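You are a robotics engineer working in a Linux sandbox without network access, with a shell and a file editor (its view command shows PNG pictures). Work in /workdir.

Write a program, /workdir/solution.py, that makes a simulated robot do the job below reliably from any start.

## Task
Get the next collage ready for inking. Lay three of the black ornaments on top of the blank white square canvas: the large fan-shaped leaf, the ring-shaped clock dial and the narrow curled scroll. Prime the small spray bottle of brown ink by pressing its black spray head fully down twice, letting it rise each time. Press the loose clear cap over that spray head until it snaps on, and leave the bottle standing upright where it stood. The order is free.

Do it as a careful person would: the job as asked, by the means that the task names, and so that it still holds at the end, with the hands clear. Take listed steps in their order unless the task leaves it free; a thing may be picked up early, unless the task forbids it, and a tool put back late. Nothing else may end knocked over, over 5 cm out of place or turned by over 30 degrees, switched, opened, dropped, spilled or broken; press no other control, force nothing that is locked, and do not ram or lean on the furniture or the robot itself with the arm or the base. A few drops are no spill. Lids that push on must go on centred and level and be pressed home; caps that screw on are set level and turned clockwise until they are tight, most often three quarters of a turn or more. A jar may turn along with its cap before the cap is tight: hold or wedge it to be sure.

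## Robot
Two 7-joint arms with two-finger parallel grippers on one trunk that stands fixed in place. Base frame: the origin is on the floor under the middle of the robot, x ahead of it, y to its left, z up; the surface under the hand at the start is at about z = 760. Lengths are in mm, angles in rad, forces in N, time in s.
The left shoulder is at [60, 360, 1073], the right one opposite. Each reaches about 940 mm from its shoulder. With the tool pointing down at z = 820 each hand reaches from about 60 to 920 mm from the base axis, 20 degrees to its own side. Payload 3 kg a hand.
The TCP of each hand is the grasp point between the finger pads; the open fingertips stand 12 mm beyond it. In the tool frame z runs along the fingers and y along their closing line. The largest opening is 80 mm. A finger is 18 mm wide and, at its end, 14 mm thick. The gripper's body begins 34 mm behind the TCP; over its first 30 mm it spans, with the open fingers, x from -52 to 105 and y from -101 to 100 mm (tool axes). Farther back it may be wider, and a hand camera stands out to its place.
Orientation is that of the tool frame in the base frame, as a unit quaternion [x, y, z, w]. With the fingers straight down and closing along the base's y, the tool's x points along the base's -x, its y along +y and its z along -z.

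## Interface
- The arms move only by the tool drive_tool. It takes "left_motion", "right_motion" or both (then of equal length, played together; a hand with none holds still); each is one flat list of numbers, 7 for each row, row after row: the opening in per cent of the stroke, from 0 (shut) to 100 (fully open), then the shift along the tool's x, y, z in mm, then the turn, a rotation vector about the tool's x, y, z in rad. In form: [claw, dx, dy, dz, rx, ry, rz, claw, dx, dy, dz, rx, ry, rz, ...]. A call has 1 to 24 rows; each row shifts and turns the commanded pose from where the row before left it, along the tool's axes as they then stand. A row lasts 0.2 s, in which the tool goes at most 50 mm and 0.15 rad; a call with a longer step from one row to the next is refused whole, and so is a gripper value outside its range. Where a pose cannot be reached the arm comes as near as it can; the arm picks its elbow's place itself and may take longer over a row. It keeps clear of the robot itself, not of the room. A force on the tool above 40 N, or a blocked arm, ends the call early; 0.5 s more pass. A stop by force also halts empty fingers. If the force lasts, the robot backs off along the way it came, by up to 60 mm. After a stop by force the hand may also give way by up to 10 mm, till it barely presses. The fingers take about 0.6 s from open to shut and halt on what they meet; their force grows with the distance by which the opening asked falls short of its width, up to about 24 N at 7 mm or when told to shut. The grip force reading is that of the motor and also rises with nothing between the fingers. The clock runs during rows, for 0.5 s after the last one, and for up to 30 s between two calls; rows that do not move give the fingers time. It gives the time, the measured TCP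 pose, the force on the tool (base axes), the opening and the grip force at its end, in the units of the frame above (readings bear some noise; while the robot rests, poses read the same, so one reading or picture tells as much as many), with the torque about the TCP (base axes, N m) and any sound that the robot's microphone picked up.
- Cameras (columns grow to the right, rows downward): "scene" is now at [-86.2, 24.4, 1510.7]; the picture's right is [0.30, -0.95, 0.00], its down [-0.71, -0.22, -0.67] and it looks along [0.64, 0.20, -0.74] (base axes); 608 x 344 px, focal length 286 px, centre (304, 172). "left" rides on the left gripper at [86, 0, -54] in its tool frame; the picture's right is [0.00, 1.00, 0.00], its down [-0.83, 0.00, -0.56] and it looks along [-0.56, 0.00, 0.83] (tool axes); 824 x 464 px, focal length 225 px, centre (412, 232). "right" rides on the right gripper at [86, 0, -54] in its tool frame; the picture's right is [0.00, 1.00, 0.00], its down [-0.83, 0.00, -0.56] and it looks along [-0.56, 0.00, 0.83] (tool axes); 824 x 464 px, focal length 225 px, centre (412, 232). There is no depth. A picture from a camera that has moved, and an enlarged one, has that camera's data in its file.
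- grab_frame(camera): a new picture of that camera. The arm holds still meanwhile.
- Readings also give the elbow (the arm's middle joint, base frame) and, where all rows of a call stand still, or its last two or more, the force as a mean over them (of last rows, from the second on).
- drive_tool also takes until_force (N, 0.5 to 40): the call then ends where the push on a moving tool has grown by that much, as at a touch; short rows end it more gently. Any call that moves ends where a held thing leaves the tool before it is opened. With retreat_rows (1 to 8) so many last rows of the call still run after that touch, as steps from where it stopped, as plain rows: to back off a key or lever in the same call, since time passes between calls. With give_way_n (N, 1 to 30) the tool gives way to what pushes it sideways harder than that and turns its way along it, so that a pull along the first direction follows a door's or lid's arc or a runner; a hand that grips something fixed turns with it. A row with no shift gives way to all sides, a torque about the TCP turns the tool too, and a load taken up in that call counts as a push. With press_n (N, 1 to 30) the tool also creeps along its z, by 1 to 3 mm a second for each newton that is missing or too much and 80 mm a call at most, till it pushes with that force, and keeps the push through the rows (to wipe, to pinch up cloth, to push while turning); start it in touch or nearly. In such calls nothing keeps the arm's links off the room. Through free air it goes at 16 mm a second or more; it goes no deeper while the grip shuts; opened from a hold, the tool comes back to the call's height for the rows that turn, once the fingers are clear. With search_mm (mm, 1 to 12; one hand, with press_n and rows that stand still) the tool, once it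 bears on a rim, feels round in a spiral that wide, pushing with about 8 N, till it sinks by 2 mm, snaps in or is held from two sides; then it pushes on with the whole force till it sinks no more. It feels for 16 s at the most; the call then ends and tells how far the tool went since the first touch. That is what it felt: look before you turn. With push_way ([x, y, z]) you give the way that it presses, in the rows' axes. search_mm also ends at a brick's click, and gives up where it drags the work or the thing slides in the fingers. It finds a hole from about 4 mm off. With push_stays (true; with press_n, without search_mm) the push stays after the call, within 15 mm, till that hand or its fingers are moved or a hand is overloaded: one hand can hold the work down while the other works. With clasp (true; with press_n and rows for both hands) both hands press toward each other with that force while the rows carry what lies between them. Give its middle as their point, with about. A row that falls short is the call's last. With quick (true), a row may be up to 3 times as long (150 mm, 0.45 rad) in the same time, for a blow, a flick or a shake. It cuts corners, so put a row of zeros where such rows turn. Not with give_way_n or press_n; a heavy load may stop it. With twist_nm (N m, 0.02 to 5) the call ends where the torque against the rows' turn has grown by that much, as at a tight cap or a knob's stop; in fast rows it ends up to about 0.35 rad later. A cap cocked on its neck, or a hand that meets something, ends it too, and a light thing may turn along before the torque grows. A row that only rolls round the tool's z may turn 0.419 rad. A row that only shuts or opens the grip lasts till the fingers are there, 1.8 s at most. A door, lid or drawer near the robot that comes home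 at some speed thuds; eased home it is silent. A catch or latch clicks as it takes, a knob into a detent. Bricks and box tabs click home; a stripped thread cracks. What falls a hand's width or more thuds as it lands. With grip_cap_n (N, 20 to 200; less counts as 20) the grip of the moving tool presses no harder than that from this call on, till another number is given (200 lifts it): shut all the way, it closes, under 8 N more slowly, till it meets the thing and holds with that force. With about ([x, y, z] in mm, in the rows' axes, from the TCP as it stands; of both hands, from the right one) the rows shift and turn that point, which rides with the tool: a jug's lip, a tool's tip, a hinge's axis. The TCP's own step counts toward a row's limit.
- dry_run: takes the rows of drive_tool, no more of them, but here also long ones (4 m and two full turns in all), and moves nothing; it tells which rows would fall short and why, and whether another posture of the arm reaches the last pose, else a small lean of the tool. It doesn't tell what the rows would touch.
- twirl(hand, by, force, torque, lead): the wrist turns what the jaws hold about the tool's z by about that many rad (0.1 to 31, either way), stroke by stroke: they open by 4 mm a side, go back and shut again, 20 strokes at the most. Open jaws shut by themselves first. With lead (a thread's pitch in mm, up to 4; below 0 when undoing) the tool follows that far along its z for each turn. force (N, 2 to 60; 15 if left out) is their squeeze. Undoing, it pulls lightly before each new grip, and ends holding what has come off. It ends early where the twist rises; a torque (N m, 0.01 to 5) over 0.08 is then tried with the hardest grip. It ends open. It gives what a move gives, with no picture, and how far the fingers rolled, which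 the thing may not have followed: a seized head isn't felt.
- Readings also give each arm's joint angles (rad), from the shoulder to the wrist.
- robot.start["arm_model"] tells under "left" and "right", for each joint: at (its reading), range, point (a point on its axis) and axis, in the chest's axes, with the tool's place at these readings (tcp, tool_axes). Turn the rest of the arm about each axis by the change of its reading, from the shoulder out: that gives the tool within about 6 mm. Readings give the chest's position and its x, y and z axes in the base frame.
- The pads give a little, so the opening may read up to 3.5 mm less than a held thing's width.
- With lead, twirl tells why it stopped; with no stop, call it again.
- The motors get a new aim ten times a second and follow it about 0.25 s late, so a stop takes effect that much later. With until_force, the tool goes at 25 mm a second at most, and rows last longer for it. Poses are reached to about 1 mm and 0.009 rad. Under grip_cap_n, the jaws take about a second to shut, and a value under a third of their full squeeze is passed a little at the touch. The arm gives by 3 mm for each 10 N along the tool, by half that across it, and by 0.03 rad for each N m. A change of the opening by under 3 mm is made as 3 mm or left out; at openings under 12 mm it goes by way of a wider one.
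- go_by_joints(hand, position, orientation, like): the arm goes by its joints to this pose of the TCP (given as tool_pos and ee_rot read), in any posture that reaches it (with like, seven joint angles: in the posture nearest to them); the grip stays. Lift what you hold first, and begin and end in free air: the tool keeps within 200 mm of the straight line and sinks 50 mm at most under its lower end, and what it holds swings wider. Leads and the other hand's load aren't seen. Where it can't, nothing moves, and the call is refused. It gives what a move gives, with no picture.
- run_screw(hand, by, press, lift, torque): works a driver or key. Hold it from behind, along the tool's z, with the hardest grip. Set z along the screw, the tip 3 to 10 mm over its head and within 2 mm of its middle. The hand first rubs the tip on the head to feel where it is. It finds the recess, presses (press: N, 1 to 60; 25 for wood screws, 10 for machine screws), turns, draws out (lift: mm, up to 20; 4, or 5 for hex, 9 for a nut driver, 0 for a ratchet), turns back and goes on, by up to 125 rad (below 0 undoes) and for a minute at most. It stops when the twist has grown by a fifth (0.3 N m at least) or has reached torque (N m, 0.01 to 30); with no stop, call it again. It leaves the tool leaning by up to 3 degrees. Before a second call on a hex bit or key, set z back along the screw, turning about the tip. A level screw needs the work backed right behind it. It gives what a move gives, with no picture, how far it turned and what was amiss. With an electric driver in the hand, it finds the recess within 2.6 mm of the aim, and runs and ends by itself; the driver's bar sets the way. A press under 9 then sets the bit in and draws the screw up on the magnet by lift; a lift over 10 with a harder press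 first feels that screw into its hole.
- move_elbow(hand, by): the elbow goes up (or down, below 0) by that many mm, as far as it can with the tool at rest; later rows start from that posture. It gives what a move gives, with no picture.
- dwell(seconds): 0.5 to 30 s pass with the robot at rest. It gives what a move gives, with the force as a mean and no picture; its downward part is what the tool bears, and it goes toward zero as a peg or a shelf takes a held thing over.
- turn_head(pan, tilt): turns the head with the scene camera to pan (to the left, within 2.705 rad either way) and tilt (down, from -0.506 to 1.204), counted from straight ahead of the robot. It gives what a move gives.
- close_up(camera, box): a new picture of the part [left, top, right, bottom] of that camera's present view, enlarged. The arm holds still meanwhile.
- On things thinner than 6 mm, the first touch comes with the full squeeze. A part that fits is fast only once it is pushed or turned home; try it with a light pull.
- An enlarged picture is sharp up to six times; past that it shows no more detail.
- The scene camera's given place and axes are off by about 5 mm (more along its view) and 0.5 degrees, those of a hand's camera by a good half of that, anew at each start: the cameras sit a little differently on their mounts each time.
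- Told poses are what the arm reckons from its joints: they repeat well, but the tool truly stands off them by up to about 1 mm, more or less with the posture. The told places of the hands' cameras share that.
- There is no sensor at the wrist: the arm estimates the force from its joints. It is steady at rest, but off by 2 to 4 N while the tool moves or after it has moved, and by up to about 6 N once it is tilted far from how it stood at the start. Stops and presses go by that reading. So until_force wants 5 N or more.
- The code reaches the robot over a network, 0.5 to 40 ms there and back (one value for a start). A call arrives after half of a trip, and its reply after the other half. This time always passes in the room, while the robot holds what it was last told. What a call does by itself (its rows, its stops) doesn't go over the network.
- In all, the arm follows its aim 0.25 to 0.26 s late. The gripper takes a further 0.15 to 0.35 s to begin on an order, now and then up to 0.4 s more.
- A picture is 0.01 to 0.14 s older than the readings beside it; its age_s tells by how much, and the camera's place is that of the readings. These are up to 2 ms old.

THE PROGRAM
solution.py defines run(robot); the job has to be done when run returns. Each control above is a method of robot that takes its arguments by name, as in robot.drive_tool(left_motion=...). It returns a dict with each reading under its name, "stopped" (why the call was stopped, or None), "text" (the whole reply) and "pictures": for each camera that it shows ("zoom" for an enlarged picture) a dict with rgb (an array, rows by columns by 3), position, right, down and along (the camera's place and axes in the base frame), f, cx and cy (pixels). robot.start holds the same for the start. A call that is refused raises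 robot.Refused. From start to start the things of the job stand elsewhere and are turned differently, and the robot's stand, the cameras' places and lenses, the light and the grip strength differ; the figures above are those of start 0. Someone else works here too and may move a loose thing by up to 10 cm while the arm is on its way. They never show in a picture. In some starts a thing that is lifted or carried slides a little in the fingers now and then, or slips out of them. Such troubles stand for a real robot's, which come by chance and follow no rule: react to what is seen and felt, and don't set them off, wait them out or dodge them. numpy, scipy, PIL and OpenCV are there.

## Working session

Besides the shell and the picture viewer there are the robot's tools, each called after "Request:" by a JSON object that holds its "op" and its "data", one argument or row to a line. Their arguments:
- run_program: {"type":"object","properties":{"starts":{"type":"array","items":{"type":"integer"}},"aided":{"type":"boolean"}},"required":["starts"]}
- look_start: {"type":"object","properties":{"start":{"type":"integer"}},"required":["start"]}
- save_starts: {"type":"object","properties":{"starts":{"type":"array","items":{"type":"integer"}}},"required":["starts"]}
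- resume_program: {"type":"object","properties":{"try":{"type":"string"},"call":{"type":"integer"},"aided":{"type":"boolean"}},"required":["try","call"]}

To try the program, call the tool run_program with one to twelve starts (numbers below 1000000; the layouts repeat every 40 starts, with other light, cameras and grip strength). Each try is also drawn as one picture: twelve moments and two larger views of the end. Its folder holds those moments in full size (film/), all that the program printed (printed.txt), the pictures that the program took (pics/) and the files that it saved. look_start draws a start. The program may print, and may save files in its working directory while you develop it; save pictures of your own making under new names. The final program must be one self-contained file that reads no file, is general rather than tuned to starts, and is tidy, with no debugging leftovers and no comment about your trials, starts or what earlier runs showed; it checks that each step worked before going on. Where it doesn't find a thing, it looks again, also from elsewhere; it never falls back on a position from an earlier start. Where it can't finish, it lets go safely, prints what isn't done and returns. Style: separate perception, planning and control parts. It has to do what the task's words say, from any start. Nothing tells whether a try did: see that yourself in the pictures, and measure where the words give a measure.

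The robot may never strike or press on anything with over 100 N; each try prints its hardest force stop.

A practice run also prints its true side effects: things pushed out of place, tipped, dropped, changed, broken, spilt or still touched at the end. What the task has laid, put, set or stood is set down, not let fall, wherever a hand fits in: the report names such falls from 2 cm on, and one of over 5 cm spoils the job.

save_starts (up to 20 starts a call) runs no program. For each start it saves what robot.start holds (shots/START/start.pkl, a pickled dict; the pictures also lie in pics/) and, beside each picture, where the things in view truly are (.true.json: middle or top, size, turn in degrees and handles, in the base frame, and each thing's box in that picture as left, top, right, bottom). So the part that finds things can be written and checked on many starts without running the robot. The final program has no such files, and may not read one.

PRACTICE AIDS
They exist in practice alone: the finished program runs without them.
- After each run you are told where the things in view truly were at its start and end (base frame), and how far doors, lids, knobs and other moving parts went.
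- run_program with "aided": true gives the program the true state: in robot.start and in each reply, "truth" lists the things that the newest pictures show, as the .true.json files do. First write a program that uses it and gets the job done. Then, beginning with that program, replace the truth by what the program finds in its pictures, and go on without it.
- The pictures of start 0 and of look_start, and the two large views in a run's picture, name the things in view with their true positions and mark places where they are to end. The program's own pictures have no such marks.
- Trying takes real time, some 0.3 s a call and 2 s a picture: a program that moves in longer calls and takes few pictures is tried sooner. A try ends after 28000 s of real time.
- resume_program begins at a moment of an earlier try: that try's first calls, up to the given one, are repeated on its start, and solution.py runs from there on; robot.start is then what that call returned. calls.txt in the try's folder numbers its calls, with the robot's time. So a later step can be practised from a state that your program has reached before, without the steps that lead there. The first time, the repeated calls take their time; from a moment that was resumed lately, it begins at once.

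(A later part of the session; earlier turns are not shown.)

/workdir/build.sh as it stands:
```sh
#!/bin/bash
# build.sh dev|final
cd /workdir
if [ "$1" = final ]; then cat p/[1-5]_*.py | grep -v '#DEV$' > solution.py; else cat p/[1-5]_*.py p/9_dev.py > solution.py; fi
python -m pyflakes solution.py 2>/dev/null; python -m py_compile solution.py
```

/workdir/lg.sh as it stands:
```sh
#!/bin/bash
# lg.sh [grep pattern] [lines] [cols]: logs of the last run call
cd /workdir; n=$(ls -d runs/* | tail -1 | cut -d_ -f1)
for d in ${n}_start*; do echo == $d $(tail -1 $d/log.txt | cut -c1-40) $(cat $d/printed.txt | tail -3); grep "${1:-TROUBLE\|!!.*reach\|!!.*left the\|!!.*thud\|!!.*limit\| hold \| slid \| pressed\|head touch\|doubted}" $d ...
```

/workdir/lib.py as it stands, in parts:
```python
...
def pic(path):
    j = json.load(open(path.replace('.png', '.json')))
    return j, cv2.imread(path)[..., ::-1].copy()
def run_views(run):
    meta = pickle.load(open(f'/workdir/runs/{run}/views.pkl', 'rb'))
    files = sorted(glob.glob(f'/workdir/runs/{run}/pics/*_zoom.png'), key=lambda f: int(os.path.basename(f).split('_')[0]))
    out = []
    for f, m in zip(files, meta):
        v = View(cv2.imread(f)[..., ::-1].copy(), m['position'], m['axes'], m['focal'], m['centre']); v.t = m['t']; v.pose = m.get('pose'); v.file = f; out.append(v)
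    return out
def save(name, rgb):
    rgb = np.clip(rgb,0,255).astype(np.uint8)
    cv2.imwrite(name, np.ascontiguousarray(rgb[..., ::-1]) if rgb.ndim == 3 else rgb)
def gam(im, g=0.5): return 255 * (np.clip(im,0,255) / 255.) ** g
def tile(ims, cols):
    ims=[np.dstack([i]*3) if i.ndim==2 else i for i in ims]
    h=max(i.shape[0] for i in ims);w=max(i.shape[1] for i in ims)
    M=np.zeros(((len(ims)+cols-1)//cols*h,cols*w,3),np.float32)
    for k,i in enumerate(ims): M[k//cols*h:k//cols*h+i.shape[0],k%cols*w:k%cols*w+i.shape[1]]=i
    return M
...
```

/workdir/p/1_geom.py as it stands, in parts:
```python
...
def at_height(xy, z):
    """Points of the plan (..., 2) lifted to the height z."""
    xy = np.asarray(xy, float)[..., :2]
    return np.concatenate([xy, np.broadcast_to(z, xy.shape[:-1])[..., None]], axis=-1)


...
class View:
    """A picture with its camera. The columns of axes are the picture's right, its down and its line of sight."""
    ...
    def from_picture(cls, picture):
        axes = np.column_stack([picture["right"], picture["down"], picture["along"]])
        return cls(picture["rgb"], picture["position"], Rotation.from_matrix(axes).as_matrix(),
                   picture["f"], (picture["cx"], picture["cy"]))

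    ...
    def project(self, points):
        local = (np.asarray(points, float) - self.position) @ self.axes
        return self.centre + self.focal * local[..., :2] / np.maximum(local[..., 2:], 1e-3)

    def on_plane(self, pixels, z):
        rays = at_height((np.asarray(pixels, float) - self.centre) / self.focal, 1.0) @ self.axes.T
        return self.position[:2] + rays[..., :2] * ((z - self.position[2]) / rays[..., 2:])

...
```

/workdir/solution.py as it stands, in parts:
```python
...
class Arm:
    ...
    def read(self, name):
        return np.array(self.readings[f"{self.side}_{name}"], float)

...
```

Request:
{"op": "run_program", "data": {
  "starts": [50,54,131,211,212,251,59,86],
  "aided": true
}}

```text
start 50: the program ran to its end; ended at 425 s after 309 calls; force stops 0; side effects: none; picture: runs/045_start50/film.png
truly, at the start (base frame, mm): acanthus leaf ornament middle [682.0, 72.0, 764.0], turned -90.0 degrees; blank canvas middle [369.0, 258.0, 768.0], turned -109.0 degrees; clock dial ornament middle [612.0, 87.0, 763.0], turned -110.0 degrees; scroll ornament middle [700.0, -8.0, 763.0], turned -90.0 degrees; brown ink mister spray head middle [420.0, -120.0, 859.0], slid to -0.0 (shut 0.0, open 5.0); brown ink mister pump collar middle [420.0, -120.0, 806.0], turned -90.0 degrees; teal ink mister spray head middle [580.0, -430.0, 859.0], slid to -0.0 (shut 0.0, open 5.0); teal ink mister clear overcap middle [580.0, -430.0, 856.0], turned -90.0 degrees; brown ink mister clear overcap middle [390.0, -220.0, 775.0], turned -90.0 degrees; teal ink mister pump collar middle [580.0, -430.0, 806.0], turned -90.0 degrees; brown ink mister middle [420.0, -120.0, 797.0], turned -90.0 degrees; paper violet middle [558.0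, 292.0, 789.0], turned -90.0 degrees; paper violet middle [615.0, 278.0, 789.0], turned -90.0 degrees; paper violet middle [593.0, 322.0, 789.0], turned -90.0 degrees; teal ink mister middle [580.0, -430.0, 797.0], turned -90.0 degrees; paper violet middle [556.0, 348.0, 789.0], turned -90.0 degrees
truly, at the end (base frame, mm): acanthus leaf ornament middle [386.0, 215.0, 779.0], turned -90.0 degrees; blank canvas middle [369.0, 258.0, 768.0], turned -109.0 degrees; clock dial ornament middle [415.0, 279.0, 778.0], turned -105.0 degrees; scroll ornament middle [359.0, 318.0, 779.0], turned -84.0 degrees; brown ink mister spray head middle [420.0, -119.0, 859.0], slid to -0.0 (shut 0.0, open 5.0); brown ink mister pump collar middle [420.0, -119.0, 806.0], turned -92.0 degrees
truly, parts that move: brown ink mister spray head slides from 0 (shut) to 5 (open) mm: -0 at the start, -0 to 5 on the way, -0 at the end; teal ink mister spray head slides from 0 (shut) to 5 (open) mm: -0 at the start, -0 to -0 on the way, -0 at the end

start 54: the program ran to its end; ended at 390 s after 265 calls; force stops 0; side effects: none; picture: runs/045_start54/film.png
truly, at the start (base frame, mm): acanthus leaf ornament middle [682.0, 122.0, 764.0], turned -90.0 degrees; blank canvas middle [383.0, 309.0, 768.0], turned -122.0 degrees; clock dial ornament middle [748.0, 163.0, 763.0], turned -78.0 degrees; scroll ornament middle [700.0, 42.0, 763.0], turned -90.0 degrees; brown ink mister spray head middle [420.0, -70.0, 859.0], slid to -0.0 (shut 0.0, open 5.0); brown ink mister pump collar middle [420.0, -70.0, 806.0], turned -90.0 degrees; paper violet middle [558.0, 342.0, 789.0], turned -90.0 degrees; teal ink mister spray head middle [580.0, -380.0, 859.0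], slid to -0.0 (shut 0.0, open 5.0); teal ink mister clear overcap middle [580.0, -380.0, 856.0], turned -90.0 degrees; brown ink mister middle [420.0, -70.0, 797.0], turned -90.0 degrees; brown ink mister clear overcap middle [390.0, -170.0, 775.0], turned -90.0 degrees; paper violet middle [616.0, 328.0, 789.0], turned -90.0 degrees; teal ink mister pump collar middle [580.0, -380.0, 806.0], turned -90.0 degrees; keyhole ornament middle [650.0, -150.0, 763.0], turned -90.0 degrees; filigree diamond ornament middle [650.0, -210.0, 762.0], turned -90.0 degrees; paper violet middle [593.0, 371.0, 789.0], turned -90.0 degrees
truly, at the end (base frame, mm): acanthus leaf ornament middle [367.0, 357.0, 779.0], turned -8.0 degrees; blank canvas middle [383.0, 309.0, 768.0], turned -122.0 degrees; clock dial ornament middle [433.0, 321.0, 778.0], turned -78.0 degrees; scroll ornament middle [391.0, 244.0, 779.0], turned -78.0 degrees; brown ink mister spray head middle [419.0, -71.0, 859.0], slid to -0.0 (shut 0.0, open 5.0); brown ink mister pump collar middle [419.0, -71.0, 806.0], turned -90.0 degrees
truly, parts that move: brown ink mister spray head slides from 0 (shut) to 5 (open) mm: -0 at the start, -0 to 5 on the way, -0 at the end; teal ink mister spray head slides from 0 (shut) to 5 (open) mm: -0 at the start, -0 to -0 on the way, -0 at the end; water mister spray head slides from 0 (shut) to 5 (open) mm: -0 at the start, -0 to -0 on the way, -0 at the end

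start 131: the program ran to its end; ended at 555 s after 339 calls; force stops 1, the hardest at 45 N; side effects: none; picture: runs/045_start131/film.png
truly, at the start (base frame, mm): acanthus leaf ornament middle [681.0, 22.0, 764.0], turned -90.0 degrees; blank canvas middle [295.0, 219.0, 768.0], turned -96.0 degrees; clock dial ornament middle [779.0, 57.0, 769.0], turned -80.0 degrees; scroll ornament middle [700.0, -58.0, 763.0], turned -90.0 degrees; brown ink mister spray head middle [420.0, -170.0, 859.0], slid to -0.0 (shut 0.0, open 5.0); brown ink mister pump collar middle [420.0, -170.0, 806.0], turned -90.0 degrees; brown ink mister middle [420.0, -170.0, 797.0], turned -90.0 degrees; paper violet middle [616.0, 228.0, 789.0], turned -90.0 degrees; brown ink mister clear overcap middle [390.0, -270.0, 775.0], turned -90.0 degrees; paper violet middle [558.0, 242.0, 789.0], turned -90.0 degrees; teal ink mister spray head middle [580.0, -480.0, 859.0], slid to -0.0 (shut 0.0, open 5.0); teal ink mister clear overcap middle [580.0, -480.0, 856.0], turned -90.0 degrees; keyhole ornament middle [650.0, -250.0, 763.0], turned -90.0 degrees; paper violet middle [593.0, 271.0, 789.0], turned -90.0 degrees; filigree diamond ornament middle [650.0, -310.0, 762.0], turned -90.0 degrees; teal ink mister pump collar middle [580.0, -480.0, 806.0], turned -90.0 degrees
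truly, at the end (base frame, mm): acanthus leaf ornament middle [336.0, 245.0, 779.0], turned -160.0 degrees; blank canvas middle [295.0, 219.0, 768.0], turned -96.0 degrees; clock dial ornament middle [327.0, 180.0, 778.0], turned -52.0 degrees; scroll ornament middle [256.0, 173.0, 779.0], turned -73.0 degrees; brown ink mister pump collar middle [419.0, -171.0, 806.0], turned -89.0 degrees
truly, parts that move: brown ink mister spray head slides from 0 (shut) to 5 (open) mm: -0 at the start, -0 to 5 on the way, -0 at the end; teal ink mister spray head slides from 0 (shut) to 5 (open) mm: -0 at the start, -0 to -0 on the way, -0 at the end; water mister spray head slides from 0 (shut) to 5 (open) mm: -0 at the start, -0 to -0 on the way, -0 at the end

start 211: the program ran to its end; ended at 460 s after 294 calls; force stops 0; side effects: none; picture: runs/045_start211/film.png
truly, at the start (base frame, mm): acanthus leaf ornament middle [681.0, 22.0, 764.0], turned -90.0 degrees; blank canvas middle [295.0, 219.0, 768.0], turned -96.0 degrees; clock dial ornament middle [778.0, 52.0, 773.0], turned -72.0 degrees; scroll ornament middle [700.0, -58.0, 763.0], turned -90.0 degrees; brown ink mister spray head middle [420.0, -170.0, 859.0], slid to -0.0 (shut 0.0, open 5.0); brown ink mister pump collar middle [420.0, -170.0, 806.0], turned -90.0 degrees; paper violet middle [616.0, 228.0, 789.0], turned -90.0 degrees; stout mushroom cut-out middle [709.0, 169.0, 761.0], turned -90.0 degrees; paper violet middle [639.0, 276.0, 789.0], turned -90.0 degrees; paper violet middle [558.0, 242.0, 789.0], turned -90.0 degrees; tall mushroom cut-out middle [734.0, 174.0, 761.0], turned -90.0 degrees; paper violet middle [593.0, 271.0, 789.0], turned -90.0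 degrees; cloud cut-out middle [688.0, 232.0, 760.0], turned -90.0 degrees; tiny paper flower middle [761.0, 175.0, 763.0], turned -90.0 degrees; trinket dish middle [593.0, 271.0, 782.0], turned -90.0 degrees; pressed sisal pad middle [593.0, 271.0, 774.0], turned -90.0 degrees
truly, at the end (base frame, mm): acanthus leaf ornament middle [334.0, 245.0, 779.0], turned -160.0 degrees; blank canvas middle [295.0, 219.0, 768.0], turned -96.0 degrees; clock dial ornament middle [326.0, 179.0, 778.0], turned -79.0 degrees; scroll ornament middle [255.0, 173.0, 779.0], turned -78.0 degrees; brown ink mister pump collar middle [419.0, -171.0, 806.0], turned -90.0 degrees
truly, parts that move: brown ink mister spray head slides from 0 (shut) to 5 (open) mm: -0 at the start, -0 to 5 on the way, -0 at the end; water mister spray head slides from 0 (shut) to 5 (open) mm: -0 at the start, -0 to -0 on the way, -0 at the end; teal ink mister spray head slides from 0 (shut) to 5 (open) mm: -0 at the start, -0 to -0 on the way, -0 at the end

start 212: the program ran to its end; ended at 436 s after 290 calls; force stops 0; side effects: none; picture: runs/045_start212/film.png
truly, at the start (base frame, mm): acanthus leaf ornament middle [681.0, 172.0, 764.0], turned -90.0 degrees; blank canvas middle [359.0, 140.0, 768.0], turned 107.0 degrees; clock dial ornament middle [776.0, 208.0, 766.0], turned -38.0 degrees; scroll ornament middle [700.0, 92.0, 763.0], turned -90.0 degrees; brown ink mister spray head middle [420.0, -20.0, 859.0], slid to -0.0 (shut 0.0, open 5.0); brown ink mister pump collar middle [420.0, -20.0, 806.0], turned -90.0 degrees; paper violet middle [616.0, 378.0, 789.0], turned -90.0 degrees; brown ink mister middle [420.0, -20.0, 797.0], turned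 -90.0 degrees; paper violet middle [558.0, 392.0, 789.0], turned -90.0 degrees; teal ink mister spray head middle [580.0, -330.0, 859.0], slid to -0.0 (shut 0.0, open 5.0); teal ink mister clear overcap middle [580.0, -330.0, 856.0], turned -90.0 degrees; paper violet middle [593.0, 421.0, 789.0], turned -90.0 degrees; brown ink mister clear overcap middle [390.0, -120.0, 775.0], turned -90.0 degrees; paper violet middle [639.0, 426.0, 789.0], turned -90.0 degrees; trinket dish middle [593.0, 421.0, 782.0], turned -90.0 degrees; paper violet middle [556.0, 448.0, 789.0], turned -90.0 degrees
truly, at the end (base frame, mm): acanthus leaf ornament middle [381.0, 186.0, 779.0], turned -40.0 degrees; blank canvas middle [359.0, 140.0, 768.0], turned 107.0 degrees; clock dial ornament middle [404.0, 117.0, 778.0], turned -45.0 degrees; scroll ornament middle [327.0, 84.0, 779.0], turned -108.0 degrees; brown ink mister pump collar middle [419.0, -22.0, 806.0], turned -90.0 degrees
truly, parts that move: brown ink mister spray head slides from 0 (shut) to 5 (open) mm: -0 at the start, -0 to 5 on the way, -0 at the end; teal ink mister spray head slides from 0 (shut) to 5 (open) mm: -0 at the start, -0 to -0 on the way, -0 at the end; water mister spray head slides from 0 (shut) to 5 (open) mm: -0 at the start, -0 to -0 on the way, -0 at the end

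start 251: the program ran to its end; ended at 468 s after 291 calls; force stops 0; side effects: none; picture: runs/045_start251/film.png
truly, at the start (base frame, mm): acanthus leaf ornament middle [682.0, 22.0, 764.0], turned -90.0 degrees; blank canvas middle [295.0, 219.0, 768.0], turned -96.0 degrees; clock dial ornament middle [781.0, 54.0, 774.0], turned -75.0 degrees; scroll ornament middle [700.0, -58.0, 763.0], turned -90.0 degrees; brown ink mister spray head middle [420.0, -170.0, 859.0], slid to -0.0 (shut 0.0, open 5.0); brown ink mister pump collar middle [420.0, -170.0, 806.0], turned -90.0 degrees; paper violet middle [616.0, 228.0, 789.0], turned -90.0 degrees; brown ink mister middle [420.0, -170.0, 797.0], turned -90.0 degrees; paper violet middle [558.0, 242.0, 789.0], turned -90.0 degrees; paper violet middle [593.0, 271.0, 789.0], turned -90.0 degrees; paper violet middle [639.0, 276.0, 789.0], turned -90.0 degrees; teal ink mister spray head middle [580.0, -480.0, 859.0], slid to -0.0 (shut 0.0, open 5.0); teal ink mister clear overcap middle [580.0, -480.0, 856.0], turned -90.0 degrees; brown ink mister clear overcap middle [390.0, -270.0, 775.0], turned -90.0 degrees; trinket dish middle [593.0, 271.0, 782.0], turned -90.0 degrees; pressed sisal pad middle [593.0, 271.0, 774.0], turned -90.0 degrees
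truly, at the end (base frame, mm): acanthus leaf ornament middle [338.0, 248.0, 779.0], turned -163.0 degrees; blank canvas middle [295.0, 219.0, 768.0], turned -96.0 degrees; clock dial ornament middle [328.0, 178.0, 778.0], turned -79.0 degrees; scroll ornament middle [270.0, 174.0, 779.0], turned -38.0 degrees; brown ink mister pump collar middle [418.0, -171.0, 806.0], turned -90.0 degrees
truly, parts that move: brown ink mister spray head slides from 0 (shut) to 5 (open) mm: -0 at the start, -0 to 5 on the way, -0 at the end; teal ink mister spray head slides from 0 (shut) to 5 (open) mm: -0 at the start, -0 to -0 on the way, -0 at the end; water mister spray head slides from 0 (shut) to 5 (open) mm: -0 at the start, -0 to -0 on the way, -0 at the end

start 59: the program ran to its end; ended at 395 s after 272 calls; force stops 0; side effects: none; picture: runs/045_start59/film.png
truly, at the start (base frame, mm): acanthus leaf ornament middle [732.0, 172.0, 764.0], turned -90.0 degrees; blank canvas middle [411.0, 159.0, 768.0], turned 6.0 degrees; clock dial ornament middle [590.0, 143.0, 763.0], turned -124.0 degrees; scroll ornament middle [750.0, 92.0, 763.0], turned -90.0 degrees; brown ink mister spray head middle [470.0, -20.0, 859.0], slid to -0.0 (shut 0.0, open 5.0); brown ink mister pump collar middle [470.0, -20.0, 806.0], turned -90.0 degrees; teal ink mister spray head middle [630.0, -330.0, 859.0], slid to -0.0 (shut 0.0, open 5.0); teal ink mister clear overcap middle [630.0, -330.0, 856.0], turned -90.0 degrees; teal ink mister pump collar middle [630.0, -330.0, 806.0], turned -90.0 degrees; teal ink mister middle [630.0, -330.0, 797.0], turned -90.0 degrees; filigree diamond ornament middle [700.0, -160.0, 762.0], turned -90.0 degrees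; paper violet middle [608.0, 392.0, 789.0], turned -90.0 degrees; felt wax dauber middle [600.0, -430.0, 793.0], turned -90.0 degrees; brown ink mister clear overcap middle [440.0, -120.0, 775.0], turned -90.0 degrees; keyhole ornament middle [700.0, -100.0, 763.0], turned -90.0 degrees; paper violet middle [606.0, 448.0, 789.0], turned -90.0 degrees
truly, at the end (base frame, mm): acanthus leaf ornament middle [443.0, 202.0, 779.0], turned -50.0 degrees; blank canvas middle [411.0, 159.0, 768.0], turned 6.0 degrees; clock dial ornament middle [451.0, 124.0, 778.0], turned -131.0 degrees; scroll ornament middle [360.0, 192.0, 779.0], turned -119.0 degrees; brown ink mister spray head middle [469.0, -21.0, 859.0], slid to -0.0 (shut 0.0, open 5.0); brown ink mister pump collar middle [469.0, -21.0, 806.0], turned -90.0 degrees
truly, parts that move: brown ink mister spray head slides from 0 (shut) to 5 (open) mm: -0 at the start, -0 to 5 on the way, -0 at the end; teal ink mister spray head slides from 0 (shut) to 5 (open) mm: -0 at the start, -0 to -0 on the way, -0 at the end; water mister spray head slides from 0 (shut) to 5 (open) mm: -0 at the start, -0 to -0 on the way, -0 at the end

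start 86: the program ran to its end; ended at 390 s after 264 calls; force stops 0; side effects: none; picture: runs/045_start86/film.png
truly, at the start (base frame, mm): acanthus leaf ornament middle [682.0, 72.0, 764.0], turned -90.0 degrees; blank canvas middle [364.0, 192.0, 768.0], turned -119.0 degrees; clock dial ornament middle [547.0, -20.0, 763.0], turned -176.0 degrees; scroll ornament middle [700.0, -8.0, 763.0], turned -90.0 degrees; brown ink mister spray head middle [420.0, -120.0, 859.0], slid to -0.0 (shut 0.0, open 5.0); brown ink mister pump collar middle [420.0, -120.0, 806.0], turned -90.0 degrees; teal ink mister spray head middle [580.0, -430.0, 859.0], slid to -0.0 (shut 0.0, open 5.0); teal ink mister clear overcap middle [580.0, -430.0, 856.0], turned -90.0 degrees; teal ink mister pump collar middle [580.0, -430.0, 806.0], turned -90.0 degrees; paper violet middle [558.0, 292.0, 789.0], turned -90.0 degrees; paper violet middle [616.0, 278.0, 789.0], turned -90.0 degrees; brown ink mister clear overcap middle [390.0, -220.0, 775.0], turned -90.0 degrees; paper violet middle [593.0, 321.0, 789.0], turned -90.0 degrees; paper violet middle [556.0, 348.0, 789.0], turned -90.0 degrees; teal ink mister middle [580.0, -430.0, 797.0], turned -90.0 degrees; trinket dish middle [593.0, 321.0, 782.0], turned -90.0 degrees
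truly, at the end (base frame, mm): acanthus leaf ornament middle [310.0, 178.0, 779.0], turned -171.0 degrees; blank canvas middle [364.0, 192.0, 768.0], turned -119.0 degrees; clock dial ornament middle [412.0, 206.0, 778.0], turned -176.0 degrees; scroll ornament middle [363.0, 253.0, 779.0], turned -98.0 degrees; brown ink mister spray head middle [418.0, -121.0, 859.0], slid to -0.0 (shut 0.0, open 5.0); brown ink mister pump collar middle [418.0, -121.0, 806.0], turned -90.0 degrees
truly, parts that move: brown ink mister spray head slides from 0 (shut) to 5 (open) mm: -0 at the start, -0 to 5 on the way, -0 at the end; teal ink mister spray head slides from 0 (shut) to 5 (open) mm: -0 at the start, -0 to -0 on the way, -0 at the end
```

```bash
cd /workdir; ./lg.sh "TROUBLE\|!!.*reach\|!!.*thud\|!!.*limit\| hold \| slid \| pressed.*True\|head touch\|doubted" 14 170
```

```text
== runs/045_start131 555 end 2.27
94    !! right (420 -168.80 874.20) stopped in row 1 (right hand): the force on the tool passed its limit at 45 N (the readings are from after the stop); the commanded po
173 pressed 9.70 20.80 True
277 hold 385 ((584.09 -96.20 775.41) (0.13 -0.27) (76.15 59.51))
299 slid (856.60 114.10 798.50) (-0.08 -0.24) (-1.20 1.35 7.97) (-0.06 -0.06) 0.36 None
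310 TROUBLE lay the left arm was stopped: stopped in row 5 (left hand): the held thing left the tool; the commanded pose is now the measured one
356 hold 466 ((566 -35.04 775.41) (0.16 -0.25) (50.36 35.71))
374 slid (825.70 146.90 798.70) (-0.01 -0.05) (-0.17 0.45 9.72) (-0.12 -0.16) 0.36 None
== runs/045_start211 460 end 1.15
170 pressed 7.51 20.90 True
268 hold 363 ((591.10 -103.73 775.41) (0.13 -0.27) (77.54 63.95))
289 slid (856 113.60 799.40) (-0.07 -0.24) (-6.65 1.28 3.46) (-0.04 0.10) 0.14 (877.08 135.11 793.68)
== runs/045_start212 436 end 0.76
162 pressed 10.00 20.80 True
262 hold 339 ((565.82 97.19 775.41) (0.20 -0.22) (87.27 46.33))
286 slid (863.10 254 799.30) (-0.01 -0.10) (-1.73 -0.82 11.50) (-0.05 -0.01) 0.32 None
== runs/045_start251 468 end 2.13
162 pressed 8.00 20.50 True
264 hold 350 ((590.10 -101.22 775.41) (0.13 -0.27) (74.98 61.63))
284 slid (855.20 116.20 798.20) (-0.06 -0.24) (-1.48 0.69 5.99) (-0.06 0.03) 0.20 None
== runs/045_start50 424 end 1.15
198 pressed 7.99 16.30 True
== runs/045_start54 390 end 1.13
159 pressed 7.80 14.10 True
== runs/045_start59 395 end 0.83
168 pressed 7.91 15.90 True
== runs/045_start86 390 end 1.32
161 pressed 8.20 23.10 True
```

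```bash
cd /workdir; grep -n "stroke\|!!" runs/045_start131/log.txt | cut -c1-420 | head; sed -n '/ slid /,/pick dial/p' runs/045_start131/log.txt | cut -c1-170 | head -24; grep -h "stroke" runs/045_start*/log.txt | sed 's/.*(\([-0-9. ]*\)) (\([-0-9. ]*\)))$/\1 | \2/'
```

```text
7:88    !! right (418.90 -168.90 874.50) None (heard: click)
8:94    !! right (420 -168.80 874.20) stopped in row 1 (right hand): the force on the tool passed its limit at 45 N (the readings are from after the stop); the commanded pose is now the measured one ()
9:94 stroke ((-3.50 0) (-2.30 0.40) (-1.40 0.90) (0 3.90) (-0.20 6.60) (0.20 7.90) (1.10 9.40) (1.50 10.40) (1.80 13.10) (2.70 15.90) (3.50 16.80) (3.90 17.60) (4.40 19.60) (5.30 22.10) (5.30 24))
10:106    !! right (418.40 -169.30 874.40) None (heard: click)
11:112 stroke ((-2.30 0) (-1.20 0.20) (-0.30 0.70) (-0.20 2.80) (-0.10 5.80) (0.60 9.20) (1 10) (1.90 10.80) (2.30 12.30) (3 14.70) (3.50 17.50) (4.30 20.50) (5.20 23.10) (5.50 22.90) (5.50 27) (5.50 32.20))
29:173    !! right (420.80 -170.50 863.50) None (heard: snap)
65:310    !! left (717.30 102.90 842.30) stopped in row 5 (left hand): the held thing left the tool; the commanded pose is now the measured one ()
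299 slid (856.60 114.10 798.50) (-0.08 -0.24) (-1.20 1.35 7.97) (-0.06 -0.06) 0.36 None
308 lifted 56.40 28.60
308 place (326.54 178.93 789.30) 6.11 (0 0) 44.22 231.84
310    !! left (717.30 102.90 842.30) stopped in row 5 (left hand): the held thing left the tool; the commanded pose is now the measured one ()
310 TROUBLE lay the left arm was stopped: stopped in row 5 (left hand): the held thing left the tool; the commanded pose is now the measured one
316    [truth] clock dial ornament (858 114 791) -> (775 114 766) 7
316 canvas ((294.50 218.50 777) 84 0.83) (true (295 219 768) -96 0)
322   covered 0.59
322 glance dial ((687.76 126.11 765.81) 0.19)
324 search dial ((0.40 (776 113)) (0.17 (694 112)) (0.15 (573 119)))
330   covered 0.23
330 glance dial ((776.05 113.28 765.53) 0.43)
334   covered 0.23
334 ornament dial ((774.95 113.22 764.92) (-3.61 -5.65) 0.43) (true (775 114 766) -48 7)
334 pick dial left (774.94 113.22 775.72) 5.32 0.00 57.58 44.60
374 slid (825.70 146.90 798.70) (-0.01 -0.05) (-0.17 0.45 9.72) (-0.12 -0.16) 0.36 None
384 lifted 56.10 28.40
384 place (326.54 178.93 789.30) 5.24 (0 0) 44.22 280.97
388    [truth] clock dial ornament (826 148 790) -> (326 180 870) 6
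388   shows 0.75
388   blank 2343.00 0.00
393 down (-0.14 0.17 2.50) -1.20 56.10
400    [truth] clock dial ornament (326 180 870) -> (327 180 778) 0
400 canvas ((294.50 218.50 777) 84 0.86) (true (295 219 768) -96 0)
5.30 22.10 | 5.30 24
5.50 27 | 5.50 32.20
5.50 17.70 | 5.50 24.60
5.40 21.70 | 5.40 23.90
5.50 20.90 | 5.60 24
5.50 22.10 | 5.50 24.60
5.20 23.40 | 5.20 26.30
5.30 20.20 | 5.30 27.30
5.10 23.90 | 5.20 28.90
5.20 24.10 | 5.20 28.30
5.40 24.20 | 5.40 32.70
5.50 30.50 | 5.50 29.60
5.50 30.80 | 5.40 30.70
5.40 27.50 | 5.40 29.80
5.10 22.10 | 5.10 27.50
5.50 27 | 5.20 32.20
```

```bash
cd /workdir; rm -rf p_bak5; cp -r p p_bak5; ./build.sh final; wc -l solution.py; grep -n "log(\|true(\|keep(\|note(\|STATE\|finish(\|DEV\|open(" solution.py; python - <<'EOF'
import ast,re
src=open('/workdir/solution.py').read(); tree=ast.parse(src)
names=set()
for n in ast.walk(tree):
    if isinstance(n,(ast.FunctionDef,ast.ClassDef)): names.add(n.name)
    if isinstance(n,ast.Name) and isinstance(n.ctx,ast.Store): names.add(n.id)
    if isinstance(n,ast.Attribute) and isinstance(n.ctx,ast.Store): names.add(n.attr)
    if isinstance(n,ast.alias): names.add(n.asname or n.name)
print([n for n in sorted(names) if len(re.findall(r'\b'+n+r'\b',src))<2])
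# locals that are stored but never loaded
for f in ast.walk(tree):
    if isinstance(f,ast.FunctionDef):
        st={n.id for n in ast.walk(f) if isinstance(n,ast.Name) and isinstance(n.ctx,ast.Store)}|{a.arg for a in f.args.args}
        ld={n.id for n in ast.walk(f) if isinstance(n,ast.Name) and isinstance(n.ctx,ast.Load)}
        if st-ld-{'_','self'}: print(f.name, st-ld)
import builtins
defined=names|set(dir(builtins))|{a.arg for n in ast.walk(tree) if isinstance(n,(ast.FunctionDef,ast.Lambda)) for a in n.args.args+([n.args.vararg] if n.args.vararg else [])+([n.args.kwarg] if n.args.kwarg else [])+n.args.kwonlyargs}|{h.name for h in ast.walk(tree) if isinstance(h,ast.ExceptHandler)}
print('undefined',{n.id for n in ast.walk(tree) if isinstance(n,ast.Name)}-defined)
EOF
```

```text
1701 solution.py
265:    level = blur(np.log(grey(image) + 25.0), 0.4 * width / step)
497:    level = blur(np.log(grey(image) + 10.0), sigma / step)
[]
undefined set()
```

Request:
{"op": "run_program", "data": {
  "starts": [20,21,22,23,24,25]
}}

```text
start 20: the program ran to its end; ended at 393 s after 269 calls; force stops 0; side effects: none; picture: runs/046_start20/film.png
truly, at the start (base frame, mm): acanthus leaf ornament middle [682.0, 72.0, 764.0], turned -90.0 degrees; blank canvas middle [307.0, 17.0, 768.0], turned 99.0 degrees; clock dial ornament middle [664.0, -85.0, 763.0], turned 47.0 degrees; scroll ornament middle [700.0, -8.0, 763.0], turned -90.0 degrees; brown ink mister spray head middle [420.0, -120.0, 859.0], slid to -0.0 (shut 0.0, open 5.0); brown ink mister pump collar middle [420.0, -120.0, 806.0], turned -90.0 degrees; teal ink mister spray head middle [580.0, -430.0, 859.0], slid to -0.0 (shut 0.0, open 5.0); teal ink mister clear overcap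 middle [580.0, -430.0, 856.0], turned -90.0 degrees; teal ink mister pump collar middle [580.0, -430.0, 806.0], turned -90.0 degrees; paper violet middle [615.0, 278.0, 789.0], turned -90.0 degrees; teal ink mister middle [580.0, -430.0, 797.0], turned -90.0 degrees; paper violet middle [558.0, 292.0, 789.0], turned -90.0 degrees; stout mushroom cut-out middle [709.0, 219.0, 761.0], turned -90.0 degrees; tall mushroom cut-out middle [734.0, 224.0, 761.0], turned -90.0 degrees; paper violet middle [593.0, 322.0, 789.0], turned -90.0 degrees; paper violet middle [639.0, 326.0, 789.0], turned -90.0 degrees
truly, at the end (base frame, mm): acanthus leaf ornament middle [334.0, 60.0, 779.0], turned -51.0 degrees; blank canvas middle [307.0, 17.0, 768.0], turned 99.0 degrees; clock dial ornament middle [346.0, -14.0, 778.0], turned 49.0 degrees; scroll ornament middle [263.0, 52.0, 779.0], turned -88.0 degrees; brown ink mister pump collar middle [417.0, -121.0, 806.0], turned -90.0 degrees
truly, parts that move: brown ink mister spray head slides from 0 (shut) to 5 (open) mm: -0 at the start, -0 to 5 on the way, -0 at the end; teal ink mister spray head slides from 0 (shut) to 5 (open) mm: -0 at the start, -0 to -0 on the way, -0 at the end; water mister spray head slides from 0 (shut) to 5 (open) mm: -0 at the start, -0 to -0 on the way, -0 at the end

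start 21: the program ran to its end; ended at 438 s after 321 calls; force stops 0; side effects: none; picture: runs/046_start21/film.png
truly, at the start (base frame, mm): acanthus leaf ornament middle [732.0, 172.0, 764.0], turned -90.0 degrees; blank canvas middle [400.0, 134.0, 768.0], turned 114.0 degrees; clock dial ornament middle [648.0, 65.0, 763.0], turned -142.0 degrees; scroll ornament middle [750.0, 92.0, 763.0], turned -90.0 degrees; brown ink mister spray head middle [470.0, -20.0, 859.0], slid to -0.0 (shut 0.0, open 5.0); brown ink mister pump collar middle [470.0, -20.0, 806.0], turned -90.0 degrees; paper violet middle [608.0, 392.0, 789.0], turned -90.0 degrees; teal ink mister spray head middle [630.0, -330.0, 859.0], slid to -0.0 (shut 0.0, open 5.0); teal ink mister clear overcap middle [630.0, -330.0, 856.0], turned -90.0 degrees; paper violet middle [666.0, 378.0, 789.0], turned -90.0 degrees; paper violet middle [606.0, 448.0, 789.0], turned -90.0 degrees; paper violet middle [643.0, 421.0, 789.0], turned -90.0 degrees; trinket dish middle [643.0, 421.0, 782.0], turned -90.0 degrees; pressed sisal pad middle [643.0, 421.0, 774.0], turned -90.0 degrees; teal ink mister pump collar middle [630.0, -330.0, 806.0], turned -90.0 degrees; paper violet middle [689.0, 426.0, 789.0], turned -90.0 degrees
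truly, at the end (base frame, mm): acanthus leaf ornament middle [350.0, 157.0, 779.0], turned 150.0 degrees; blank canvas middle [400.0, 134.0, 768.0], turned 114.0 degrees; clock dial ornament middle [448.0, 115.0, 778.0], turned -142.0 degrees; scroll ornament middle [436.0, 185.0, 779.0], turned -137.0 degrees; brown ink mister spray head middle [468.0, -25.0, 859.0], slid to -0.0 (shut 0.0, open 5.0); brown ink mister pump collar middle [468.0, -25.0, 806.0], turned -91.0 degrees
truly, parts that move: brown ink mister spray head slides from 0 (shut) to 5 (open) mm: -0 at the start, -0 to 5 on the way, -0 at the end; teal ink mister spray head slides from 0 (shut) to 5 (open) mm: -0 at the start, -0 to -0 on the way, -0 at the end; water mister spray head slides from 0 (shut) to 5 (open) mm: -0 at the start, -0 to -0 on the way, -0 at the end

start 22: the program ran to its end; ended at 401 s after 275 calls; force stops 1, the hardest at 40 N; side effects: none; picture: runs/046_start22/film.png
truly, at the start (base frame, mm): acanthus leaf ornament middle [682.0, 122.0, 764.0], turned -90.0 degrees; blank canvas middle [321.0, 176.0, 768.0], turned 53.0 degrees; clock dial ornament middle [616.0, 168.0, 763.0], turned -18.0 degrees; scroll ornament middle [700.0, 42.0, 763.0], turned -90.0 degrees; brown ink mister spray head middle [420.0, -70.0, 859.0], slid to -0.0 (shut 0.0, open 5.0); brown ink mister pump collar middle [420.0, -70.0, 806.0], turned -90.0 degrees; paper violet middle [615.0, 328.0, 789.0], turned -90.0 degrees; paper violet middle [558.0, 342.0, 789.0], turned -90.0 degrees; paper violet middle [639.0, 376.0, 789.0], turned -90.0 degrees; paper violet middle [593.0, 372.0, 789.0], turned -90.0 degrees; trinket dish middle [593.0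, 372.0, 782.0], turned -90.0 degrees; pressed sisal pad middle [593.0, 372.0, 774.0], turned -90.0 degrees; paper violet middle [604.0, 416.0, 789.0], turned -90.0 degrees; paper violet middle [556.0, 398.0, 789.0], turned -90.0 degrees; stout mushroom cut-out middle [709.0, 269.0, 761.0], turned -90.0 degrees; cloud cut-out middle [688.0, 332.0, 760.0], turned -90.0 degrees
truly, at the end (base frame, mm): acanthus leaf ornament middle [326.0, 130.0, 779.0], turned -110.0 degrees; blank canvas middle [321.0, 176.0, 768.0], turned 53.0 degrees; clock dial ornament middle [372.0, 182.0, 778.0], turned -16.0 degrees; scroll ornament middle [334.0, 233.0, 779.0], turned -108.0 degrees; brown ink mister pump collar middle [419.0, -70.0, 806.0], turned -90.0 degrees
truly, parts that move: brown ink mister spray head slides from 0 (shut) to 5 (open) mm: -0 at the start, -0 to 5 on the way, -0 at the end; water mister spray head slides from 0 (shut) to 5 (open) mm: -0 at the start, -0 to -0 on the way, -0 at the end; teal ink mister spray head slides from 0 (shut) to 5 (open) mm: -0 at the start, -0 to -0 on the way, -0 at the end

start 23: the program ran to its end; ended at 421 s after 284 calls; force stops 0; side effects: none; picture: runs/046_start23/film.png
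truly, at the start (base frame, mm): acanthus leaf ornament middle [732.0, 72.0, 764.0], turned -90.0 degrees; blank canvas middle [415.0, 44.0, 768.0], turned 27.0 degrees; clock dial ornament middle [705.0, -43.0, 763.0], turned -65.0 degrees; scroll ornament middle [750.0, -8.0, 763.0], turned -90.0 degrees; brown ink mister spray head middle [470.0, -120.0, 859.0], slid to -0.0 (shut 0.0, open 5.0); brown ink mister pump collar middle [470.0, -120.0, 806.0], turned -90.0 degrees; paper violet middle [666.0, 278.0, 789.0], turned -90.0 degrees; paper violet middle [608.0, 292.0, 789.0], turned -90.0 degrees; paper violet middle [643.0, 321.0, 789.0], turned -90.0 degrees; paper violet middle [689.0, 326.0, 789.0], turned -90.0 degrees; trinket dish middle [643.0, 321.0, 782.0], turned -90.0 degrees; pressed sisal pad middle [643.0, 321.0, 774.0], turned -90.0 degrees; paper violet middle [606.0, 348.0, 789.0], turned -90.0 degrees; paper violet middle [654.0, 366.0, 789.0], turned -90.0 degrees; teal ink mister spray head middle [630.0, -430.0, 859.0], slid to -0.0 (shut 0.0, open 5.0); teal ink mister clear overcap middle [630.0, -430.0, 856.0], turned -90.0 degrees
truly, at the end (base frame, mm): acanthus leaf ornament middle [398.0, -6.0, 779.0], turned -110.0 degrees; blank canvas middle [415.0, 44.0, 768.0], turned 27.0 degrees; clock dial ornament middle [429.0, 93.0, 778.0], turned -65.0 degrees; scroll ornament middle [366.0, 77.0, 779.0], turned -38.0 degrees; brown ink mister pump collar middle [469.0, -120.0, 806.0], turned -90.0 degrees
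truly, parts that move: brown ink mister spray head slides from 0 (shut) to 5 (open) mm: -0 at the start, -0 to 5 on the way, -0 at the end; teal ink mister spray head slides from 0 (shut) to 5 (open) mm: -0 at the start, -0 to -0 on the way, -0 at the end; water mister spray head slides from 0 (shut) to 5 (open) mm: -0 at the start, -0 to -0 on the way, -0 at the end; heat tool switch slides from 0 (shut) to 8 (open) mm: 0 at the start, 0 to 0 on the way, 0 at the end

start 24: the program ran to its end; ended at 391 s after 271 calls; force stops 0; side effects: none; picture: runs/046_start24/film.png
truly, at the start (base frame, mm): acanthus leaf ornament middle [682.0, 72.0, 764.0], turned -90.0 degrees; blank canvas middle [328.0, 80.0, 768.0], turned -26.0 degrees; clock dial ornament middle [659.0, 139.0, 763.0], turned -25.0 degrees; scroll ornament middle [700.0, -8.0, 763.0], turned -90.0 degrees; brown ink mister spray head middle [420.0, -120.0, 859.0], slid to -0.0 (shut 0.0, open 5.0); brown ink mister pump collar middle [420.0, -120.0, 806.0], turned -90.0 degrees; teal ink mister spray head middle [580.0, -430.0, 859.0], slid to -0.0 (shut 0.0, open 5.0); teal ink mister clear overcap middle [580.0, -430.0, 856.0], turned -90.0 degrees; teal ink mister pump collar middle [580.0, -430.0, 806.0], turned -90.0 degrees; filigree diamond ornament middle [650.0, -260.0, 762.0], turned -90.0 degrees; keyhole ornament middle [650.0, -200.0, 763.0], turned -90.0 degrees; paper violet middle [558.0, 292.0, 789.0], turned -90.0 degrees; teal ink mister middle [580.0, -430.0, 797.0], turned -90.0 degrees; paper violet middle [615.0, 278.0, 789.0], turned -90.0 degrees; brown ink mister middle [420.0, -120.0, 797.0], turned -90.0 degrees; brown ink mister clear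 overcap middle [390.0, -220.0, 775.0], turned -90.0 degrees
truly, at the end (base frame, mm): acanthus leaf ornament middle [274.0, 65.0, 779.0], turned -170.0 degrees; blank canvas middle [328.0, 80.0, 768.0], turned -26.0 degrees; clock dial ornament middle [375.0, 97.0, 778.0], turned -15.0 degrees; scroll ornament middle [321.0, 141.0, 779.0], turned -99.0 degrees; brown ink mister spray head middle [418.0, -122.0, 859.0], slid to -0.0 (shut 0.0, open 5.0); brown ink mister pump collar middle [418.0, -122.0, 806.0], turned -91.0 degrees
truly, parts that move: brown ink mister spray head slides from 0 (shut) to 5 (open) mm: -0 at the start, -0 to 5 on the way, -0 at the end; teal ink mister spray head slides from 0 (shut) to 5 (open) mm: -0 at the start, -0 to -0 on the way, -0 at the end; water mister spray head slides from 0 (shut) to 5 (open) mm: -0 at the start, -0 to -0 on the way, -0 at the end

start 25: the program ran to its end; ended at 393 s after 263 calls; force stops 0; side effects: none; picture: runs/046_start25/film.png
truly, at the start (base frame, mm): acanthus leaf ornament middle [682.0, 122.0, 764.0], turned -90.0 degrees; blank canvas middle [297.0, 264.0, 768.0], turned 107.0 degrees; clock dial ornament middle [730.0, 188.0, 763.0], turned -78.0 degrees; scroll ornament middle [700.0, 42.0, 763.0], turned -90.0 degrees; brown ink mister pump collar middle [420.0, -70.0, 806.0], turned -90.0 degrees; teal ink mister spray head middle [580.0, -380.0, 859.0], slid to -0.0 (shut 0.0, open 5.0); teal ink mister clear overcap middle [580.0, -380.0, 856.0], turned -90.0 degrees; teal ink mister pump collar middle [580.0, -380.0, 806.0], turned -90.0 degrees; filigree diamond ornament middle [650.0, -210.0, 762.0], turned -90.0 degrees; paper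 violet middle [558.0, 342.0, 789.0], turned -90.0 degrees; teal ink mister middle [580.0, -380.0, 797.0], turned -90.0 degrees; keyhole ornament middle [650.0, -150.0, 763.0], turned -90.0 degrees; paper violet middle [556.0, 398.0, 789.0], turned -90.0 degrees; paper violet middle [593.0, 371.0, 789.0], turned -90.0 degrees; paper violet middle [616.0, 328.0, 789.0], turned -90.0 degrees; trinket dish middle [593.0, 371.0, 782.0], turned -90.0 degrees
truly, at the end (base frame, mm): acanthus leaf ornament middle [320.0, 306.0, 779.0], turned -140.0 degrees; blank canvas middle [297.0, 264.0, 768.0], turned 107.0 degrees; clock dial ornament middle [345.0, 238.0, 778.0], turned -85.0 degrees; scroll ornament middle [278.0, 207.0, 779.0], turned -57.0 degrees; brown ink mister pump collar middle [420.0, -70.0, 806.0], turned -90.0 degrees
truly, parts that move: teal ink mister spray head slides from 0 (shut) to 5 (open) mm: -0 at the start, -0 to -0 on the way, -0 at the end; water mister spray head slides from 0 (shut) to 5 (open) mm: -0 at the start, -0 to -0 on the way, -0 at the end; brown ink mister spray head slides from 0 (shut) to 5 (open) mm: -0 at the start, -0 to 5 on the way, -0 at the end
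```

```bash
cd /workdir; for d in runs/046_start*; do echo "$d printed=[$(cat $d/printed.txt)] $(grep -c . $d/calls.txt) calls"; done; head -5 runs/046_start21/calls.txt; grep -i "heard\|snap\|click\|stopp" runs/046_start21/calls.txt | head; ls runs/046_start21/film
```

```text
runs/046_start20 printed=[] 269 calls
runs/046_start21 printed=[] 321 calls
runs/046_start22 printed=[] 275 calls
runs/046_start23 printed=[] 284 calls
runs/046_start24 printed=[] 271 calls
runs/046_start25 printed=[] 263 calls
1 5.3 s drive_tool
2 6.1 s drive_tool
3 8.8 s drive_tool
4 8.8 s close_up
5 12.3 s drive_tool
00_0s.png
01_27s.png
02_54s.png
03_74s.png
04_96s.png
05_121s.png
06_155s.png
07_191s.png
08_247s.png
09_297s.png
10_367s.png
11_438s.png
```

View /workdir/runs/046_start21/film.png

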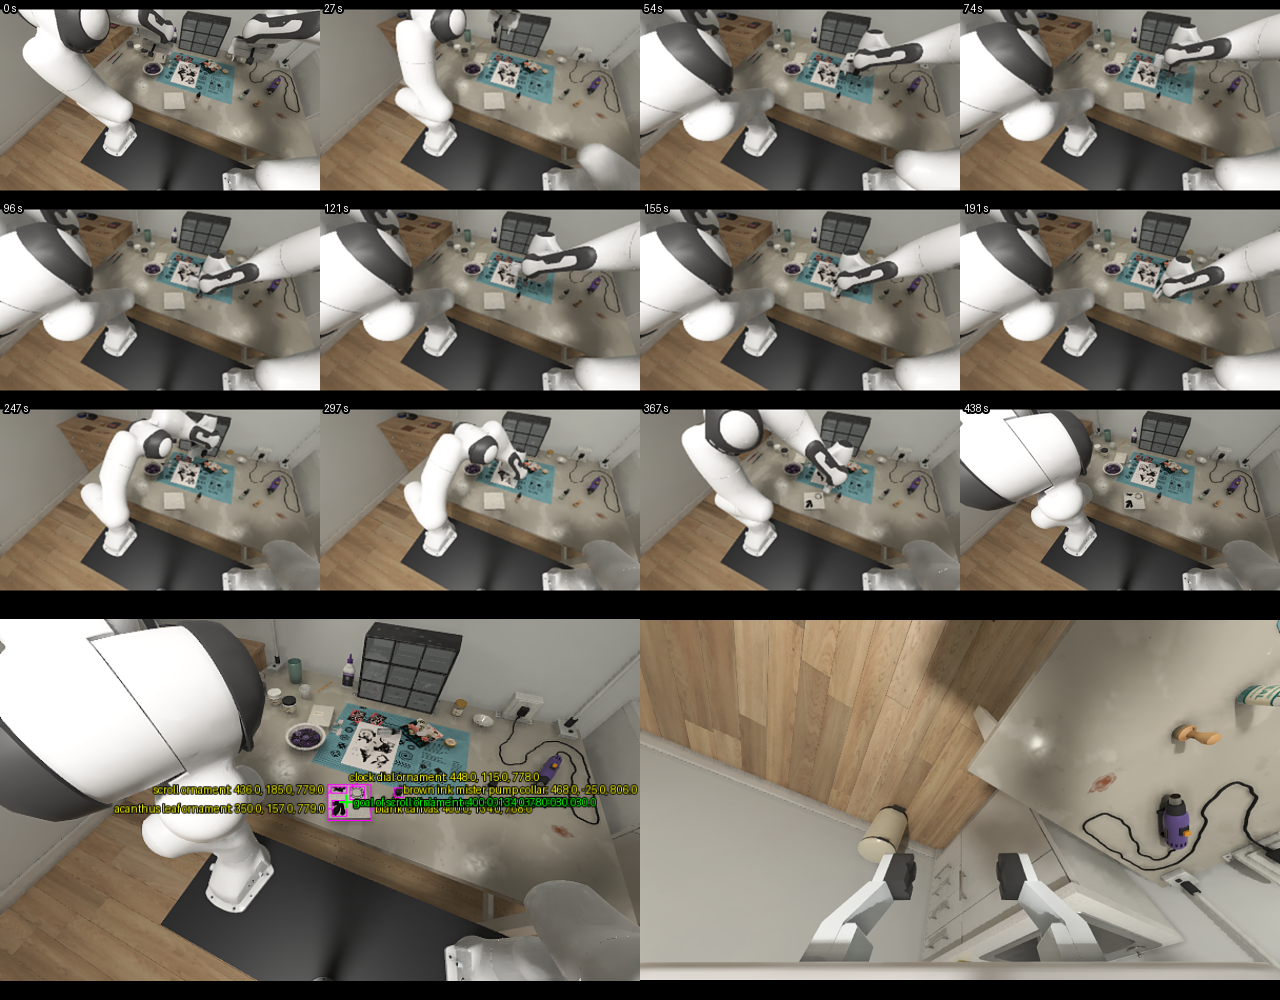

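```bash
cd /workdir; ls runs/046_start21/pics | head -4; cat runs/046_start21/pics/$(ls runs/046_start21/pics | grep zoom.json | tail -1); cat > chk.py <<'EOF'
# chk.py GLOB: the last close views of the bottle and the canvas in each try
from lib import *
ims=[]
for d in sorted(glob.glob(sys.argv[1])):
    files=sorted(glob.glob(d+'/pics/*_zoom.png'),key=lambda f:int(os.path.basename(f).split('_')[0]))
    V=[]
    for f in files:
        j,rgb=pic(f); v=View.from_picture(dict(j,rgb=rgb)); v.n=int(os.path.basename(f).split('_')[0]); V.append(v)
    mid=lambda v,z:v.on_plane(np.array(v.rgb.shape[1::-1])/2,z)
    # bottle: the spot that the small close-ups of the spigot look at
    close=[v for v in V if 900<v.position[2]<960 and v.focal>600]
    last=close[-1]; spot=mid(last,843.)
    after=[v for v in V if v.n>last.n][0]
    p=after.project(at_height(spot,835.)); 
    a=cv2.resize(after.rgb,None,fx=.62,fy=.62,interpolation=cv2.INTER_AREA); a=gam(a,.7)[:,90:420]
    big=[v for v in V if abs(v.position[2]-1060)<8 and v.n>last.n][-1]
    b=cv2.resize(big.rgb,None,fx=.62,fy=.62,interpolation=cv2.INTER_AREA)[:,90:420].astype(float)
    im=np.ascontiguousarray(np.hstack([a,b]).astype(np.uint8)); cv2.putText(im,d.split('_')[-1],(4,20),0,.7,(255,0,0),2); ims.append(im)
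save('v/a.png',tile(ims,2))
EOF
python chk.py 'runs/046_*'
```

```text
000_left.json
000_left.png
000_right.json
000_right.png
{"position": [517.8, 157.5, 990.7], "right": [0.9384, 0.3455, 0.0012], "down": [0.2848, -0.7753, 0.5638], "along": [0.1957, -0.5288, -0.8259], "f": 592.3, "cx": 655.5, "cy": 610.8, "age_s": 0.03}
```

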